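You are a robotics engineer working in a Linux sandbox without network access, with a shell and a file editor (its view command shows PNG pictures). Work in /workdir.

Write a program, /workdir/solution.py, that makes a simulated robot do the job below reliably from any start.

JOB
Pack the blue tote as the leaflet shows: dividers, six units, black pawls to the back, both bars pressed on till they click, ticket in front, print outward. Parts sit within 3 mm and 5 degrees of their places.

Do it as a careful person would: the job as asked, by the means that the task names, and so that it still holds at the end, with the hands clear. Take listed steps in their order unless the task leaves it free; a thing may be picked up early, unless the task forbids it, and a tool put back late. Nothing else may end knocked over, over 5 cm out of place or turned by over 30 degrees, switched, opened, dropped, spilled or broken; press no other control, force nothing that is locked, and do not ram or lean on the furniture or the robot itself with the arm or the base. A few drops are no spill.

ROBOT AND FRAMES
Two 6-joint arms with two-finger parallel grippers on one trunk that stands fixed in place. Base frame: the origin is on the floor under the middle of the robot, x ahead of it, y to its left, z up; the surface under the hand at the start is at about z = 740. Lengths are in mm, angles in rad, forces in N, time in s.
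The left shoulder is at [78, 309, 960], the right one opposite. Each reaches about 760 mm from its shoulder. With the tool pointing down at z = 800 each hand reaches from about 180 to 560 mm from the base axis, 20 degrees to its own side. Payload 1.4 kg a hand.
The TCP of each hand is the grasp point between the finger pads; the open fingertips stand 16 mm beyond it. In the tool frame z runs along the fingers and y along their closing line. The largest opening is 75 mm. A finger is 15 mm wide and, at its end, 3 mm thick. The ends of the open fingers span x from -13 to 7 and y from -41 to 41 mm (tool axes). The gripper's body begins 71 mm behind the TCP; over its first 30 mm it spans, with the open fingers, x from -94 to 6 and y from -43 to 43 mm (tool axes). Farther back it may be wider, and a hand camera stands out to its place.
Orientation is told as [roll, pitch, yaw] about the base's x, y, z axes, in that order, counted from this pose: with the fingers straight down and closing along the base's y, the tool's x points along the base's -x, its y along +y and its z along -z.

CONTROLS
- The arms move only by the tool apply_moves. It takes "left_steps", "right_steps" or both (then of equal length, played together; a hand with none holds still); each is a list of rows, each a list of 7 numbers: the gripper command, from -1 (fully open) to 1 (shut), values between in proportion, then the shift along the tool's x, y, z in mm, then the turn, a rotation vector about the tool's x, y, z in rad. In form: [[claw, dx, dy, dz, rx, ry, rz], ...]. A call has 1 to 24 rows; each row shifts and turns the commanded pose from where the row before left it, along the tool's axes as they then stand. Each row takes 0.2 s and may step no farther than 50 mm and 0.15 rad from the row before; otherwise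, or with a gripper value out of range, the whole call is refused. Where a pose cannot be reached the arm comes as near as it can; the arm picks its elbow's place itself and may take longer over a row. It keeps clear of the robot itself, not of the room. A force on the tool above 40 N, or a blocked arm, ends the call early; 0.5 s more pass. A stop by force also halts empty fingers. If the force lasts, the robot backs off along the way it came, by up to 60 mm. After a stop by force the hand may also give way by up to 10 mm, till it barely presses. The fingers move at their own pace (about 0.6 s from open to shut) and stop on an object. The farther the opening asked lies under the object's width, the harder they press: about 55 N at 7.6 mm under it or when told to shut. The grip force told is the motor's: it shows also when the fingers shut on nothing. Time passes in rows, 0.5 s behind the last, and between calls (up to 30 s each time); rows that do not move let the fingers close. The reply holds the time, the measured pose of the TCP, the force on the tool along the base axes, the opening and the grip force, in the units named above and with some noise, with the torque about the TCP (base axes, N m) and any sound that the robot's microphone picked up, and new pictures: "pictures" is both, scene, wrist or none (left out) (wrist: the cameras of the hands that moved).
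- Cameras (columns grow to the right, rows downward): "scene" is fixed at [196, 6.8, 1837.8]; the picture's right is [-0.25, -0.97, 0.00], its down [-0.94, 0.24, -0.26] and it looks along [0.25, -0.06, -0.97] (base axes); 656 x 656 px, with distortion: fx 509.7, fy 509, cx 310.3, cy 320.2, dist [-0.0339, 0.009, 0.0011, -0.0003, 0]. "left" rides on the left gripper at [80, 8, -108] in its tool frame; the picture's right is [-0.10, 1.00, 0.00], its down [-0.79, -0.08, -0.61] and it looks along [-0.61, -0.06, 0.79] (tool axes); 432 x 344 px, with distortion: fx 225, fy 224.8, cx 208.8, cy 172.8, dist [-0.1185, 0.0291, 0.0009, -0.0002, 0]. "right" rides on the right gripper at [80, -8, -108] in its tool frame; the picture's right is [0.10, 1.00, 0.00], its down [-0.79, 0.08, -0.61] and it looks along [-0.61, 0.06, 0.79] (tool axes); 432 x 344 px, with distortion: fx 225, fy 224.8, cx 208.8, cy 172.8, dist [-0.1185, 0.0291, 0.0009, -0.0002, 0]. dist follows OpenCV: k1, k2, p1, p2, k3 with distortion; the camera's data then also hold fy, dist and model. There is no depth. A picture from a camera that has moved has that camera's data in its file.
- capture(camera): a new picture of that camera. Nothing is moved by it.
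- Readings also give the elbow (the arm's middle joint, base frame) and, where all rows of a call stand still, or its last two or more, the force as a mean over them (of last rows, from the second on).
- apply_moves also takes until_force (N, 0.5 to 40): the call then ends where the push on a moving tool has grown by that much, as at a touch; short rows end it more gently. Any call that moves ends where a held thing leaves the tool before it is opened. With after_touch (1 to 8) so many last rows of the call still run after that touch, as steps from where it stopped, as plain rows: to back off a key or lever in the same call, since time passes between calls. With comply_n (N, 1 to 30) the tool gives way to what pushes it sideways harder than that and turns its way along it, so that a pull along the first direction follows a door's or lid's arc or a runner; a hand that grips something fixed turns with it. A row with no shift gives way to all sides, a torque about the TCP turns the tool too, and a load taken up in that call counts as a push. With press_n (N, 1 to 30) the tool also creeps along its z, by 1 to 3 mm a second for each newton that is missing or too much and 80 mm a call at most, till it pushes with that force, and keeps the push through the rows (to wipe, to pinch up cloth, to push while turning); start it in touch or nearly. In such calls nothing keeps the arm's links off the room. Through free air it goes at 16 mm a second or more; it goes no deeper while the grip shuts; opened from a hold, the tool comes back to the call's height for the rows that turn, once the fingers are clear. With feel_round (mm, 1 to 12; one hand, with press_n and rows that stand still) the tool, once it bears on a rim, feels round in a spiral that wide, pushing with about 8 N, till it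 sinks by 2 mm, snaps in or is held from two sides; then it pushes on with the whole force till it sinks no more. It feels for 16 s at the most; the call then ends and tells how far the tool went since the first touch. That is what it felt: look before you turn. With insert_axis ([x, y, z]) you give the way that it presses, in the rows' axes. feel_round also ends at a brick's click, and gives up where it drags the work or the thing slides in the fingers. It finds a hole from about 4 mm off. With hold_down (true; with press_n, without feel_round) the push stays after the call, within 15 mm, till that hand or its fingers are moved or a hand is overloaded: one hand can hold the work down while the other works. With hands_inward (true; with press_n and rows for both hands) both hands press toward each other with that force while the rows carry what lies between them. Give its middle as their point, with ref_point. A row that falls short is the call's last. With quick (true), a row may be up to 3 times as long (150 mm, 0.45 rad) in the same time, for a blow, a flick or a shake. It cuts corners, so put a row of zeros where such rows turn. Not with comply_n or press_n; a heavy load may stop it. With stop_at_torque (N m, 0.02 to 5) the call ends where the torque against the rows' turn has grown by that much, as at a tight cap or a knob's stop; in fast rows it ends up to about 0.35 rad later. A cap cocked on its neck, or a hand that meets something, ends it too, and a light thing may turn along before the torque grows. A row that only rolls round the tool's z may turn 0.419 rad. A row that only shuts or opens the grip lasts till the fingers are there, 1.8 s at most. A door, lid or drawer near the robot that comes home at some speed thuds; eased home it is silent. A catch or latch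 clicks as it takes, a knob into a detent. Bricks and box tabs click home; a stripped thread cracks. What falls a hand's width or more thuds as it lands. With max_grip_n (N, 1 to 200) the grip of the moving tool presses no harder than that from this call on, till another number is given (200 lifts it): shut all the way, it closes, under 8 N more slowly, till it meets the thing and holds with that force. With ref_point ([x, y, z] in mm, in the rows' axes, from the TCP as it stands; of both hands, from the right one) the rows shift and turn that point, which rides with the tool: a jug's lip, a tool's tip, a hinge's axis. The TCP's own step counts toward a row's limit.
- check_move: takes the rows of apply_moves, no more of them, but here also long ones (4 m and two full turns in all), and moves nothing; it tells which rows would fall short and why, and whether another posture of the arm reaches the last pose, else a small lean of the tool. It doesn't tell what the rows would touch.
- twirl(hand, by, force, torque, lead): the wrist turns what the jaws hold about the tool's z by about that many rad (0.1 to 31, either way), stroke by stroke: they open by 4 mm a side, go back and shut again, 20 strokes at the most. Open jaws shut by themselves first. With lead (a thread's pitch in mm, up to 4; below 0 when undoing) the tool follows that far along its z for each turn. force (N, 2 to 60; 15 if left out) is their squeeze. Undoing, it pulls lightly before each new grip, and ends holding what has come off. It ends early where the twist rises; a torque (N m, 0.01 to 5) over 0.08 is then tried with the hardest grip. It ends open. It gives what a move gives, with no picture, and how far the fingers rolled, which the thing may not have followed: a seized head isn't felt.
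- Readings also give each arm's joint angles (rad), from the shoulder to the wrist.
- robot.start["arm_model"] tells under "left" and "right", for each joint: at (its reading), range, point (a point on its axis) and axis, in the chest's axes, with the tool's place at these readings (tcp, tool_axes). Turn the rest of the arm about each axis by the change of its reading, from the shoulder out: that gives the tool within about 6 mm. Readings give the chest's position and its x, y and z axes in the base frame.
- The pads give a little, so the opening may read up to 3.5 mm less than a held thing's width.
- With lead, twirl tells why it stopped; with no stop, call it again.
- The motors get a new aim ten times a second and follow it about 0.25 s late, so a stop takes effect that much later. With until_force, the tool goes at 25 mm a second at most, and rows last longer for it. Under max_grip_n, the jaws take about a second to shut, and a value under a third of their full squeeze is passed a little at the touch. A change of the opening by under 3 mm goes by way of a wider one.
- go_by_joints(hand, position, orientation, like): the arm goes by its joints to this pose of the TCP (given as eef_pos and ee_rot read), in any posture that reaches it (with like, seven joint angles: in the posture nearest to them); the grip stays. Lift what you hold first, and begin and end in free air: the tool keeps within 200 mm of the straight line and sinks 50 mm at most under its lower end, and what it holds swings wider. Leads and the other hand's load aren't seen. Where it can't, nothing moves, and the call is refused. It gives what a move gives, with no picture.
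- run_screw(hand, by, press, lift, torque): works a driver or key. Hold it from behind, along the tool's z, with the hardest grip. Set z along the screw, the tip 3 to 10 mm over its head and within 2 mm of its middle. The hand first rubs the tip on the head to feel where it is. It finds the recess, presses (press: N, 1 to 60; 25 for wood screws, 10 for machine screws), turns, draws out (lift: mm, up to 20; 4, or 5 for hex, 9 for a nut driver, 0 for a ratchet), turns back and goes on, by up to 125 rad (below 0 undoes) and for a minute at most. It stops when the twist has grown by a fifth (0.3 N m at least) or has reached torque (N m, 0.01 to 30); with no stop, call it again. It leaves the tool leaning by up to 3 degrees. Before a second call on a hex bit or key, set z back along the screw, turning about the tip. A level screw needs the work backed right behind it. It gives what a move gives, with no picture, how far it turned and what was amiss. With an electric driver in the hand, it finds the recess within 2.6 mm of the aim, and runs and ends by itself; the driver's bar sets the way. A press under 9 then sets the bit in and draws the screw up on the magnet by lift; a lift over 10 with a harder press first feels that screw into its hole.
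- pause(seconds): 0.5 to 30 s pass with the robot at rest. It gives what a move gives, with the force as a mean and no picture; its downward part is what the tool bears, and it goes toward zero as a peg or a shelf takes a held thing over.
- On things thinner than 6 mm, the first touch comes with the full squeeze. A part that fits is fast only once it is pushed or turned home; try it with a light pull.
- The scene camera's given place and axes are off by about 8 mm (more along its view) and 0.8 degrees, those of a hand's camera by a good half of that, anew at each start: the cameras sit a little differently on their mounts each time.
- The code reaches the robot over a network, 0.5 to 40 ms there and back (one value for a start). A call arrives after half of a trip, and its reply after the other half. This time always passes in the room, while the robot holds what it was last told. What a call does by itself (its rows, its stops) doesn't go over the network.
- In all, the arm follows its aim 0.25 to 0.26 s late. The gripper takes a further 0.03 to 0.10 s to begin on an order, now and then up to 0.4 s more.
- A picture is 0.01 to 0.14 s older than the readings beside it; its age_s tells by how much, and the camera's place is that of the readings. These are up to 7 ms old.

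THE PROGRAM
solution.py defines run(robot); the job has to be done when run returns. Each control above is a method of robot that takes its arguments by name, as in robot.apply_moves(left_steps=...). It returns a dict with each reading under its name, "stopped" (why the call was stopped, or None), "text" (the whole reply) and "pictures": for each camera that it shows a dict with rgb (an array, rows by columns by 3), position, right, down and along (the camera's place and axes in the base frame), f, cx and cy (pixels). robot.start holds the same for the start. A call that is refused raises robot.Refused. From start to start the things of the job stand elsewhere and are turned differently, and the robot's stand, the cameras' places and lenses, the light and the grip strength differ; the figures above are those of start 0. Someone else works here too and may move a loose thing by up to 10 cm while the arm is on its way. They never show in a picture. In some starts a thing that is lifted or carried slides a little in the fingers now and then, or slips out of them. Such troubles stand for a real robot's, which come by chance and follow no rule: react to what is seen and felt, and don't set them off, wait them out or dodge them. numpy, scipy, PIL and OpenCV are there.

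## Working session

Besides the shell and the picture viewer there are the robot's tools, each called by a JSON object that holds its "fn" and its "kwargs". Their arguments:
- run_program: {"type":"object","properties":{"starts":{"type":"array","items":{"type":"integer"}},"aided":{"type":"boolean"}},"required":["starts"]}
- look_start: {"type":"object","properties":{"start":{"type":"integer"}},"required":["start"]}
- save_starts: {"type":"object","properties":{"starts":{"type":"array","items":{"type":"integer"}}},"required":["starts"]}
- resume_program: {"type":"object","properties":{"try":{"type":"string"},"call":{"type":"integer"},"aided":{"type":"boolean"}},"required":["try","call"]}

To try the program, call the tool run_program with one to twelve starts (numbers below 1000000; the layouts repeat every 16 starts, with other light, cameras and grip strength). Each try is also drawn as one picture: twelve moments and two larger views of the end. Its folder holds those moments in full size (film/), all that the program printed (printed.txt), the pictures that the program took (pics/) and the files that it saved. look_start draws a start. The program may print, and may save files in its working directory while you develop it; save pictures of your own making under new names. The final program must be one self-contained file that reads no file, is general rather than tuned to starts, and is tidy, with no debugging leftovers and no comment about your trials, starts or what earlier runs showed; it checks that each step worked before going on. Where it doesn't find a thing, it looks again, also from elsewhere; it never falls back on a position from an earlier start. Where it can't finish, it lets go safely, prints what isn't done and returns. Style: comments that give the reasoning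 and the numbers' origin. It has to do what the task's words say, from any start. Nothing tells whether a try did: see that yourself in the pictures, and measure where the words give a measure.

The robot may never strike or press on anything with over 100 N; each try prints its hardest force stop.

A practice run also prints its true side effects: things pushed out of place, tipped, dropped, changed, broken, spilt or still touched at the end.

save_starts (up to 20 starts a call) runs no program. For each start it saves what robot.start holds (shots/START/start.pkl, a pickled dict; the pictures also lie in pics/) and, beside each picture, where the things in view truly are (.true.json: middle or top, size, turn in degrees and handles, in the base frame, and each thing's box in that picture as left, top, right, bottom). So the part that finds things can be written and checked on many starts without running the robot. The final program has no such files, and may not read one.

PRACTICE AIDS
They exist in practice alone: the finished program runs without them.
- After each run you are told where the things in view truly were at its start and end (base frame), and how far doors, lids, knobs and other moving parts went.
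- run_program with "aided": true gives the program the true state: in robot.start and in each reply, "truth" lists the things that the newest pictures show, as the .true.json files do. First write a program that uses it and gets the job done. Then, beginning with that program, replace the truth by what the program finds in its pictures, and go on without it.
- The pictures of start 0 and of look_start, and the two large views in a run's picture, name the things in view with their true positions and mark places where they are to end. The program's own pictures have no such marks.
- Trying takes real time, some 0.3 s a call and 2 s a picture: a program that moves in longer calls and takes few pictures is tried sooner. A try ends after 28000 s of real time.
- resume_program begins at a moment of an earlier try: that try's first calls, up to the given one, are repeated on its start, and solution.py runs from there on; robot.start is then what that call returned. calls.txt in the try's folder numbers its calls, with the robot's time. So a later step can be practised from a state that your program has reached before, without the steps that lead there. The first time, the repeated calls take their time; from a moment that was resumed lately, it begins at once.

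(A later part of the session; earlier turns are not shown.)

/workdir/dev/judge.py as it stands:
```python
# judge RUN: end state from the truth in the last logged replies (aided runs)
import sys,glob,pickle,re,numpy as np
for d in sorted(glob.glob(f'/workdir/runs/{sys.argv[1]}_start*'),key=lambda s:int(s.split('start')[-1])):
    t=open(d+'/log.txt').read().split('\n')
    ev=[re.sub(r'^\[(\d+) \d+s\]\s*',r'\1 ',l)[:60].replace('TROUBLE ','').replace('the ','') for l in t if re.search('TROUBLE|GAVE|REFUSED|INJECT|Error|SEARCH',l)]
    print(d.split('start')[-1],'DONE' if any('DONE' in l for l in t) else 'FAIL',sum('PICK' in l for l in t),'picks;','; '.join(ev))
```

```bash
cd /workdir; python dev/judge.py 036; for s in 89 90; do echo == $s; grep -E "SITS|TRUTH finished|TRUTH unit|PICK.*unit" runs/036_start$s/log.txt | cut -c1-170; done
```

```text
89 DONE 18 picks; 483 SEARCH unit [717.1 238.5 740.2] r[ 0.  -0.  -0.7]
90 DONE 16 picks; 74 long divider does not go in; 503 bar does not go in
== 89
[165 294s] PICK right unit [564.5 184.8] -1 tip [ 2.7  4.7 44.8] lean 55
[197 350s] SITS True [ 0.3 -0.9 -0. ] r[-0.  -0.   0.5]
[197 350s] TRUTH unit [605.0, -125.0, 771.0] -179.0 0 [744.0, 798.0] tote ([552.0, -35.0], -90.0) | est [ 56.6 -89.8   4. ] r[-0.  -0.   0.5]
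[197 350s] PICK left unit [431.1 292.6] 174 tip [ 0.7 -3.7 37.2] lean 40
[230 415s] SITS False [1.7 0.4 0. ] r[-0.   0.   0.2]
[230 415s] TRUTH unit [502.0, -124.0, 771.0] 180.0 0 [744.0, 798.0] tote ([552.0, -35.0], -90.0) | est [-47.  -88.5   4. ] r[-0.   0.   0.2]
[230 415s] PICK right unit [ 507.6 -119.7] 1 tip [ 0.3  0.1 34.7] lean 15
[250 451s] SITS True [ 0.7 -0.6 -0. ] r[-0.  -0.  -0.2]
[250 451s] TRUTH unit [500.0, -125.0, 771.0] 180.0 0 [744.0, 798.0] tote ([552.0, -35.0], -90.0) | est [-48.  -89.5   4. ] r[-0.  -0.  -0.2]
[250 451s] PICK left unit [443.4 182.4] 174 tip [ 1.2  0.2 33.6] lean 5
[276 498s] SITS False [-176.7  323.    -3.3] r[ 0.1 -0.  89.6]
[276 498s] TRUTH unit [431.0, 285.0, 767.0] -90.0 0 [740.0, 794.0] tote ([552.0, -35.0], -90.0) | est [-120.4  323.     0.7] r[ 0.1 -0.  89.6]
[276 498s] PICK left unit [431.3 292.6] 90 tip [ 3.3 -1.9 37.2] lean 40
[303 549s] SITS False [ 1.4 -0.6 -0. ] r[ 0.  -0.   0.2]
[303 549s] TRUTH unit [606.0, -36.0, 771.0] -179.0 0 [744.0, 798.0] tote ([552.0, -35.0], -90.0) | est [57.7 -0.6  4. ] r[ 0.  -0.   0.2]
[303 549s] PICK right unit [611.8 -30.8] 0 tip [ 3.   1.1 36.7] lean 35
[326 589s] SITS False [-0.5 -3.1 -0. ] r[-0. -0. -0.]
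[326 589s] TRUTH unit [604.0, -38.0, 771.0] 180.0 0 [744.0, 798.0] tote ([552.0, -35.0], -90.0) | est [55.8 -3.1  4. ] r[-0. -0. -0.]
[326 589s] PICK right unit [609.5 -33.3] 0 tip [ 3.   1.1 36.7] lean 35
[343 611s] SITS True [-0.5 -0.2 -0. ] r[-0.  -0.   0.4]
[343 611s] TRUTH unit [604.0, -35.0, 771.0] -180.0 0 [744.0, 798.0] tote ([552.0, -35.0], -90.0) | est [55.8 -0.2  4. ] r[-0.  -0.   0.4]
[343 611s] PICK left unit [558.9 309.6] -170 tip [ 0.4  0.1 34.1] lean 10
[370 658s] SITS False [-178.6  233.5   -4.1] r[-0.   0.1 90. ]
[370 658s] TRUTH unit [430.0, 284.0, 767.0] -90.0 0 [740.0, 794.0] tote ([552.0, -35.0], -90.0) | est [-122.3  322.4   -0.1] r[-0.   0.1 90. ]
[370 658s] PICK left unit [430.8 292.3] 90 tip [ 2.7 -1.6 36.7] lean 35
[401 717s] SITS True [ 0.2 -0.2 -0. ] r[ 0.  -0.  -0.1]
[401 717s] TRUTH unit [605.0, 54.0, 771.0] -179.0 0 [744.0, 798.0] tote ([552.0, -35.0], -90.0) | est [56.5 88.7  4. ] r[ 0.  -0.  -0.1]
[401 717s] PICK left unit [701.7 200. ] -176 tip [-4.4  0.  37.6] lean 45
[439 780s] SITS False [-58.7 212.6  -3.4] r[ 0.1  0.1 90. ]
[439 780s] TRUTH unit [444.0, 174.0, 767.0] -90.0 0 [740.0, 794.0] tote ([552.0, -35.0], -90.0) | est [-107.4  212.6    0.6] r[ 0.1  0.1 90. ]
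[439 780s] PICK left unit [445.7 181.7] 90 tip [ 1.2 -1.4 35.7] lean 25
[466 827s] SITS True [ 0.5  0.4 -0. ] r[0. 0. 0.]
[466 827s] TRUTH unit [500.0, -35.0, 771.0] -179.0 0 [744.0, 798.0] tote ([552.0, -35.0], -90.0) | est [-48.2   0.4   4. ] r[0. 0. 0.]
[494 890s] TRUTH unit [715.0, 230.0, 767.0] 179.0 0 [740.0, 794.0] tote ([552.0, -35.0], -90.0) | est [168.1 264.   -0.8] r[-0.3 -0.4 -1.8]
[494 890s] PICK left unit [720.1 234.8] -2 tip [ 4.4  0.  37.6] lean 45
[527 943s] SITS True [-0.3  1.3 -0. ] r[ 0.   0.  -0.1]
[527 943s] TRUTH unit [499.0, 55.0, 771.0] -180.0 0 [744.0, 798.0] tote ([552.0, -35.0], -90.0) | est [-49.   90.2   4. ] r[ 0.   0.  -0.1]
[537 964s] SITS True [ 0.5 -1.8  0.9] r[-0.   0.   0.6]
[537 964s] TRUTH unit [605.0, -125.0, 771.0] -179.0 0 [744.0, 798.0] tote ([552.0, -35.0], -90.0) | est [ 56.8 -90.7   4.9] r[-0.   0.   0.6]
[537 964s] SITS True [0.5 0.1 0.1] r[-0.  -0.   0.9]
[537 964s] TRUTH unit [500.0, -35.0, 771.0] -179.0 0 [744.0, 798.0] tote ([552.0, -35.0], -90.0) | est [-48.2   0.1   4.1] r[-0.  -0.   0.9]
[537 964s] SITS True [0.  1.5 0.2] r[ 0.1 -0.  -0.2]
[537 964s] TRUTH unit [499.0, 55.0, 771.0] -180.0 0 [744.0, 798.0] tote ([552.0, -35.0], -90.0) | est [-48.7  90.4   4.2] r[ 0.1 -0.  -0.2]
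[537 964s] SITS True [ 0.4 -1.   0.4] r[-0.1 -0.  -0.4]
[537 964s] TRUTH unit [500.0, -125.0, 771.0] 180.0 0 [744.0, 798.0] tote ([552.0, -35.0], -90.0) | est [-48.3 -89.9   4.4] r[-0.1 -0.  -0.4]
[537 964s] SITS True [ 0.4 -0.6  0.2] r[ 0.  -0.   0.5]
[537 964s] TRUTH unit [604.0, -35.0, 771.0] -180.0 0 [744.0, 798.0] tote ([552.0, -35.0], -90.0) | est [56.7 -0.6  4.2] r[ 0.  -0.   0.5]
[537 964s] SITS True [0.5 0.1 0.4] r[ 0.  -0.1 -0.2]
[537 964s] TRUTH unit [605.0, 54.0, 771.0] -179.0 0 [744.0, 798.0] tote ([552.0, -35.0], -90.0) | est [56.8 89.   4.4] r[ 0.  -0.1 -0.2]
== 90
[184 311s] PICK left unit [572.5 266.7] 4 tip [ 3.3 -1.9 37.2] lean 40
[215 365s] SITS False [ 0.9 -2.2  0.1] r[-0. -0. -0.]
[215 365s] TRUTH unit [605.0, -25.0, 771.0] -180.0 0 [744.0, 798.0] tote ([552.0, 66.0], -90.0) | est [ 57.2 -91.1   4.1] r[-0. -0. -0.]
[215 365s] PICK right unit [606.2 -36.1] -1 tip [ 3.6  1.3 37.2] lean 40
[236 402s] SITS True [ 0.4 -0.1 -0.1] r[-0.   0.  -0.4]
[236 402s] TRUTH unit [605.0, -23.0, 771.0] 179.0 0 [744.0, 798.0] tote ([552.0, 66.0], -90.0) | est [ 56.7 -89.    3.9] r[-0.   0.  -0.4]
[236 402s] PICK left unit [430.2 365.3] 172 tip [ 0.6 -1.7 35.7] lean 25
[268 461s] SITS True [-0.3 -0.4  0. ] r[-0.  0.  0.]
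[268 461s] TRUTH unit [499.0, -23.0, 771.0] 180.0 0 [744.0, 798.0] tote ([552.0, 66.0], -90.0) | est [-49.  -89.3   4. ] r[-0.  0.  0.]
[268 461s] PICK left unit [439.8 262.4] -179 tip [ 0.4 -1.1 33.6] lean 5
[300 516s] SITS False [-168.   204.9   -4.1] r[ -0.    0.1 -43.7]
[300 516s] TRUTH unit [439.0, 275.0, 767.0] 136.0 0 [740.0, 794.0] tote ([552.0, 66.0], -90.0) | est [-111.7  204.9   -0.1] r[ -0.    0.1 -43.7]
[300 516s] PICK left unit [441.7 263. ] -45 tip [ 3.  -1.1 36.7] lean 35
[326 561s] SITS True [-0.5 -0.3 -0. ] r[ 0. -0. -0.]
[326 561s] TRUTH unit [604.0, 65.0, 771.0] -179.0 0 [744.0, 798.0] tote ([552.0, 66.0], -90.0) | est [55.8 -0.3  4. ] r[ 0. -0. -0.]
[326 561s] PICK left unit [719.1 379.2] -9 tip [ 3.7  3.1 44.5] lean 50
[353 602s] SITS True [0.4 0.4 0. ] r[ 0.  -0.   0.5]
[353 602s] TRUTH unit [604.0, 155.0, 771.0] 180.0 0 [744.0, 798.0] tote ([552.0, 66.0], -90.0) | est [56.7 89.3  4. ] r[ 0.  -0.   0.5]
[353 602s] PICK left unit [541.9 397.3] 177 tip [-0.  -0.3 34.7] lean 15
[379 645s] SITS False [-2.3 -1.1  0. ] r[ 0.  -0.  -0.8]
[379 645s] TRUTH unit [497.0, 64.0, 771.0] 179.0 0 [744.0, 798.0] tote ([552.0, 66.0], -90.0) | est [-51.   -1.1   4. ] r[ 0.  -0.  -0.8]
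[379 645s] PICK left unit [498.7  55.9] -1 tip [ 0.3 -0.2 34.7] lean 15
[400 674s] SITS True [-0.7 -0.6 -0. ] r[ 0.  0. -0.]
[400 674s] TRUTH unit [499.0, 65.0, 771.0] -180.0 0 [744.0, 798.0] tote ([552.0, 66.0], -90.0) | est [-49.4  -0.6   4. ] r[ 0.  0. -0.]
[400 674s] PICK left unit [682.4 276.6] 179 tip [-3.7 -0.7 37.2] lean 40
[427 720s] SITS False [-72.4 218.7  -3.9] r[  0.1  -0.1 135.8]
[427 720s] TRUTH unit [433.0, 370.0, 767.0] -44.0 0 [740.0, 794.0] tote ([552.0, 66.0], -90.0) | est [-121.1  307.6    0.1] r[  0.1  -0.1 135.8]
[427 720s] PICK left unit [431.3 364.6] 135 tip [-0.3  0.3 34.1] lean 10
[458 772s] SITS True [ 0.   0.5 -0. ] r[0.  0.  0.1]
[458 772s] TRUTH unit [499.0, 155.0, 771.0] -179.0 0 [744.0, 798.0] tote ([552.0, 66.0], -90.0) | est [-48.7  89.4   4. ] r[0.  0.  0.1]
[469 794s] SITS True [-0.5 -0.8  0. ] r[ 0.  -0.   0.2]
[469 794s] TRUTH unit [499.0, 65.0, 771.0] -180.0 0 [744.0, 798.0] tote ([552.0, 66.0], -90.0) | est [-49.2  -0.8   4. ] r[ 0.  -0.   0.2]
[469 794s] SITS True [0.1 0.8 0.2] r[0.1 0.  0.2]
[469 794s] TRUTH unit [499.0, 155.0, 771.0] -179.0 0 [744.0, 798.0] tote ([552.0, 66.0], -90.0) | est [-48.6  89.7   4.2] r[0.1 0.  0.2]
[469 794s] SITS True [ 0.3 -0.9 -0.1] r[-0.  -0.   0.1]
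[469 794s] TRUTH unit [604.0, 65.0, 771.0] -179.0 0 [744.0, 798.0] tote ([552.0, 66.0], -90.0) | est [56.6 -0.9  3.9] r[-0.  -0.   0.1]
[469 794s] SITS True [ 1.  -0.5  0.7] r[-0.   0.  -0.8]
[469 794s] TRUTH unit [605.0, -23.0, 771.0] 179.0 0 [744.0, 798.0] tote ([552.0, 66.0], -90.0) | est [ 57.3 -89.4   4.7] r[-0.   0.  -0.8]
[469 794s] SITS True [-0.6 -0.5  0.4] r[-0.1  0.  -0. ]
[469 794s] TRUTH unit [499.0, -23.0, 771.0] 180.0 0 [744.0, 798.0] tote ([552.0, 66.0], -90.0) | est [-49.3 -89.4   4.4] r[-0.1  0.  -0. ]
[469 794s] SITS True [0.2 0.5 0.4] r[ 0.  -0.1 -0.2]
[469 794s] TRUTH unit [604.0, 155.0, 771.0] 180.0 0 [744.0, 798.0] tote ([552.0, 66.0], -90.0) | est [56.5 89.4  4.4] r[ 0.  -0.1 -0.2]
```

```bash
cd /workdir; cat /tmp/c.py; cat src/f_find.py
```

```text
import re,glob,numpy as np,sys
np.set_printoptions(precision=2,suppress=True,linewidth=170)
rows=[]
pats=sys.argv[1:] or ['029','03[1234]']
for f in sorted(sum((glob.glob(p+'*/log.txt') for p in pats),[])):
    L=open(f).read().split('\n'); land=None; nl=0
    for a,b in zip(L,L[1:]):
        m=re.search(r'PICK (\w+) unit.*tip \[(.*?)\] lean (-?\d+)',a)
        if m: hand=m.group(1); tip=np.array(m.group(2).split(),float); lean=int(m.group(3)); nl=0
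        m=re.search(r'land 3.5 err \[(.*?)\] F \[(.*?)\]',a)
        if m: land=np.array(m.group(1).split(),float).reshape(3,3).mean(0); F=np.array(m.group(2).split(),float); nl+=1
        m=re.search(r'\[(\d+) \d+s\] SITS (\w+) \[(.*?)\] r\[(.*?)\]',a); t=re.search(r'TRUTH unit \[(.*?)\] (\S+) .*tote \(\[(.*?)\], (\S+)\).*est \[(.*?)\]',b)
        if m and t and land is not None:
            e=np.array(m.group(3).split(),float)[:2]; u=np.array(t.group(1).split(','),float)[:2]; c=np.array(t.group(3).split(','),float); yaw=np.radians(float(t.group(4))+90)
            est=np.array(t.group(5).split(),float)[:2]; goal=est-e-(3.8,0)
            d=u-c; d=np.array([np.cos(yaw)*d[0]+np.sin(yaw)*d[1],-np.sin(yaw)*d[0]+np.cos(yaw)*d[1]])-goal
            if np.abs(e).max()<8 and np.abs(d).max()<9: rows.append((hand=='left',lean,nl,*goal,*land,*e,*d,*tip,*F))
            land=None
A=np.array(rows); left,lean,nl,goal,land,e,d,tip=A[:,0]>0,A[:,1],A[:,2],A[:,3:5],A[:,5:8],A[:,8:10],A[:,10:12],A[:,12:15]
print(len(A),'landings',np.bincount(nl.astype(int)),'left',left.sum())
for name,v in (('land',land),('est',e),('true',d),('est-land',e-land[:,:2]),('true-land',d-land[:,:2]),('true-est',d-e)): print(name,v.mean(0),v.std(0))
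# along the hand's heading
head=tip[:,:2]*np.sign(9*np.sin(np.radians(lean))-2)[:,None]; head/=np.linalg.norm(head,axis=1,keepdims=True)+1e-9; side=head[:,::-1]*(-1,1)
for lo,hi in ((-30,5),(5,20),(20,35),(35,61)):
    k=(lean>lo)&(lean<=hi)
    f=lambda v:np.c_[(v*head).sum(1),(v*side).sum(1)][k]
    print(lo,hi,k.sum(),'est-land',f(e-land[:,:2]).mean(0),f(e-land[:,:2]).std(0),'true-est',f(d-e).mean(0),f(d-e).std(0),'land',f(land[:,:2]).mean(0),f(land[:,:2]).std(0))


# ----------------------------------------------------------------------------
# Finding the things
# ----------------------------------------------------------------------------

BENCH_MIDDLE = np.array([500.0, 0.0])  # of what both arms reach
RACK_VIEWS = [(-30, 0, 0), (10, 80, 10), (10, 35, 10)]


def standing(shift, turn):
    """Sigmas of a thing that stands on something level."""
    return np.array([shift, shift, 0.3, 0.002, 0.002, turn])


class Survey(Bench):
    def __init__(self, robot):
        super().__init__(robot)
        self.tote, self.rack = self.add(Thing, "tote", tote_shape()), self.add(Thing, "rack", rack_shape())
        self.surroundings = self.add(Thing, "surroundings", surroundings_shape())
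        self.long = self.add(Strip, "long divider", divider_shape(LONG), (22, 16, 11))
        self.shorts = [self.add(Strip, "short divider", divider_shape(SHORT), (22, 16, 11)) for _ in range(2)]
        self.units = [self.add(Unit) for _ in range(6)]
        self.bars = [self.add(Strip, "bar", bar_shape(), (9.5,)) for _ in range(2)]
        self.ticket = self.add(Strip, "ticket", ticket_shape(), (20,))
        self.surveyed = self.tote_lost = False
        for name, arm in self.arms.items():  # the fingers show how each camera sits on its hand
            self.see([arm.view(robot.start["pictures"][name])], arm.parts)

    def survey(self):
        overview = self.find_tote()
        self.expect_rack()
        rack_seen = self.see([overview], self.bars, [self.tote])  # the yellow bars give it roughly
        self.calibrate(self.left)
        self.surroundings.put(self.station(), np.zeros(6))
        if not rack_seen:
            self.expect_rack()
        self.find_units()
        self.park(self.left)
        self.calibrate(self.right)
        self.find_shorts()
        self.surveyed = True

    def looks(self, centre):
        """Views of the bench round centre, from ever other places. The scene camera's comes
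        first, unless it stands so low that the things hide each other."""
        if self.robot.start["pictures"]["scene"]["along"][2] < -0.7:
            for arm in sorted(self.arms.values(), key=lambda arm: -arm.side * arm.tool[1, 3]):
                self.park(arm)
            yield self.picture()
        for x, y, yaw in ((0, 0, 0), (110, 0, 20), (-110, 0, -20), (0, 200, 0), (0, -200, 0), (0, 0, 60)):
            target = np.r_[centre[:2] + (x, y), TABLE_Z + 20]
            arm = self.left if target[1] > -50 else self.right
            view = self.view_from(arm, target, yaw * arm.side * DEG, 360, 5 * DEG)
            if view:
                if self.tote.nominal is not None:
                    self.see([view], [], [self.tote])
                yield view

    def find_tote(self):
        for view in self.looks(BENCH_MIDDLE):
            for likeness, frame in sweep(view, self.tote.shape, TABLE_Z, BENCH_MIDDLE, 280,
                                         np.arange(-24, 25, 6) * DEG, [])[:2]:
                before, nominal = self.belief.copy(), self.tote.nominal
                self.tote.put(frame, standing(25, 0.05))
                if likeness > 0.25 and self.see([view], [self.tote]):
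                    return view
                self.belief.restore(before)
                self.tote.nominal = nominal
        raise Trouble("the tote was not found")

    def station(self):
        """Rack and leaflet belong to the packing station, as the tote's place does."""
        return flat(*self.tote.frame[:2, 3], TABLE_Z)

    def expect_rack(self):
        self.surroundings.put(self.station(), np.zeros(6))
        self.rack.put(shifted(self.station(), (*RACK_FROM_TOTE, 0)), standing(15, 0.02))
        on_rack = [(self.long, 0, LONG_ROW, RACK_TOP, 0), (self.ticket, *TICKET_CLIP, RACK_TOP, np.pi / 2)]
        on_rack += [(bar, 0, row, RACK_TOP, 0) for bar, row in zip(self.bars, BAR_ROWS)]
        for thing, *at in on_rack:
            thing.put(self.rack.frame @ flat(*at), standing(3, 0.015), self.rack)

    def calibrate(self, arm):
        """Views of the tote in unlike postures tell how the arm departs from its readings."""
        good = 0
        for yaw, lean, distance in ((0, 10, 290), (-55, 15, 260), (45, 15, 260), (0, 35, 260),
                                    (-30, 0, 300), (20, 25, 300), (-80, 20, 260)):
            target = place(self.tote.frame, (-20, 30 * arm.side, 40))
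            view = self.view_from(arm, target, yaw * arm.side * DEG, distance, lean * DEG)
            if view and self.see([view], [self.tote], accept=0.65):
                self.see([view], arm.parts)
                good += 1
            if good == 4:
                return
        if good < 2:
            raise Trouble(f"the {arm.name} hand's camera does not find the tote")

    def rack_views(self):
        """A view along the dividers tells their rows, those from the side how far along they
        stand. One that misses the rack is taken again when the others have shown more."""
        views, riders = {}, [thing for thing in self.located() if thing.carrier is self.rack]
        for x, yaw, lean in RACK_VIEWS * 2:
            view = yaw not in views and self.view_from(
                self.right, place(self.rack.frame, (x, 45, 50)), yaw * DEG, 250, lean * DEG)
            if view:
                self.rack.unsettle(standing(2, 0.004))
                if self.see([view], [self.rack], [self.tote, *riders]):
                    views[yaw] = self.freeze(view, self.rack)
                else:
                    self.rack.unsettle(standing(12, 0.02))
        if not views:
            raise Trouble("the rack was not found")
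        return list(views.values())

    def find_shorts(self):
        """A short divider may stand anywhere between the long one's row and the rack's edge. If one
        is missed, the other may have been mistaken too."""
        shorts = [short for short in self.shorts if short.nominal is None or short.carrier is self.rack]
        for short in shorts:
            short.nominal = None
        views = self.rack_views()
        places = [self.rack.frame @ flat(SHORT_X - 8, y, RACK_TOP) for y in np.arange(16, 100, 7)]
        for short in shorts + shorts[:-1]:  # the first once more, as the second hides it
            self.choose(views, short, places, [12, 4, 0.3, 0.004, 0.002, 0.035], self.rack)

    def choose(self, views, thing, frames, sigmas, carrier=None):
        """Of several guesses, keep the one that ends best on the views' edges, but not on those
        of another thing."""
        before, ends = self.belief.copy(), []
        for frame in frames:
            thing.put(frame, sigmas, carrier)
            if all(self.stands_alone(thing) and self.see(views, [thing], accept=0.5) for _ in range(2)):
                ends.append((self.fit.rating, thing.nominal, self.belief.copy()))
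            self.belief.restore(before)
        _, thing.nominal, state = max(ends, key=lambda end: end[0], default=(0, None, before))
        self.belief.restore(state)
        return bool(ends)

    def stands_alone(self, thing):
        """Tested a little off its middle, where dividers cross."""
        return self.gap(place(thing.frame, [thing.shape.high * (0.2, 0, 1) - 2 * UP]), [thing]) > 6

    def find_units(self, centre=None):
        """Give each unit that is not located one of the likely places."""
        lost = [unit for unit in self.units if unit.nominal is None]
        shape = self.units[0].shape
        centre = place(self.tote.frame, (50, 290, 0)) if centre is None else centre
        for view in self.looks(centre):
            for likeness, frame in sweep(view, shape, TABLE_Z, centre, 280, np.arange(8) * 45 * DEG, []):
                if lost and likeness > 0.45 and self.gap(place(frame, [(0, 0, 45)]), [self.surroundings]) > 30:
                    for likeness, frame in sweep(view, shape, TABLE_Z, frame[:3, 3], 14, np.arange(24) * 15 * DEG, [])[:1]:
                        lost[0].put(frame, standing(4, 0.12))
                        if likeness > 0.62:
                            self.see([view], lost[:1])
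                            lost.pop(0).unsettle(standing(2, 0.03))
                        else:
                            lost[0].nominal = None
            if not lost:
                return
        raise Trouble("a unit was not found")

    def find_lost(self):
        """Find whatever is not located: at first, everything."""
        if not self.surveyed:
            self.survey()
        if self.tote_lost:
            self.find_tote()
        for part in self.things:
            if part.nominal is None:
                self.search(part)
                part.just_found = True

    def close_views(self, target, helpers):
        """Views of a place from two or three sides, each pinned down by the tote and the helpers."""
        arm, views = self.left if target[1] > self.tote.frame[1, 3] - 50 else self.right, []
        for yaw in (10, -65, 50):
            view = self.view_from(arm, target, yaw * arm.side * DEG, 270, 5 * DEG)
            if view:
                arm.distrust_joints()
                self.see([view], [], [self.tote, *helpers])
                views.append(self.freeze(view, self.tote))
        return views

    def search(self, part):
        """Look where it was last seen and on what lies under that; then on the whole bench for
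        a unit, and for a strip on the rack, into which it may have slipped back."""
        last = part.last_seen
        if last is not None:
            under = [flat(*last[:2, 3], z, yaw_of(last)) for z in (TABLE_Z, TABLE_Z + FLOOR) if z < last[2, 3] - 2]
            if self.look_for(part, [last, *under]):
                return
        if part in self.units:
            self.find_units(last[:3, 3])
        elif part in self.shorts:
            self.find_shorts()
        elif part.taken_from is not None:
            self.look_for(part, [part.taken_from])
        if part.nominal is None:
            raise Trouble(f"the {part.name} was not found")

    def look_for(self, part, frames):
        views = self.close_views(place(frames[0], (part.shape.low + part.shape.high) / 2), [self.rack])
        return self.choose(views, part, frames, [5, 5, 1, 0.02, 0.02, 0.05])
```

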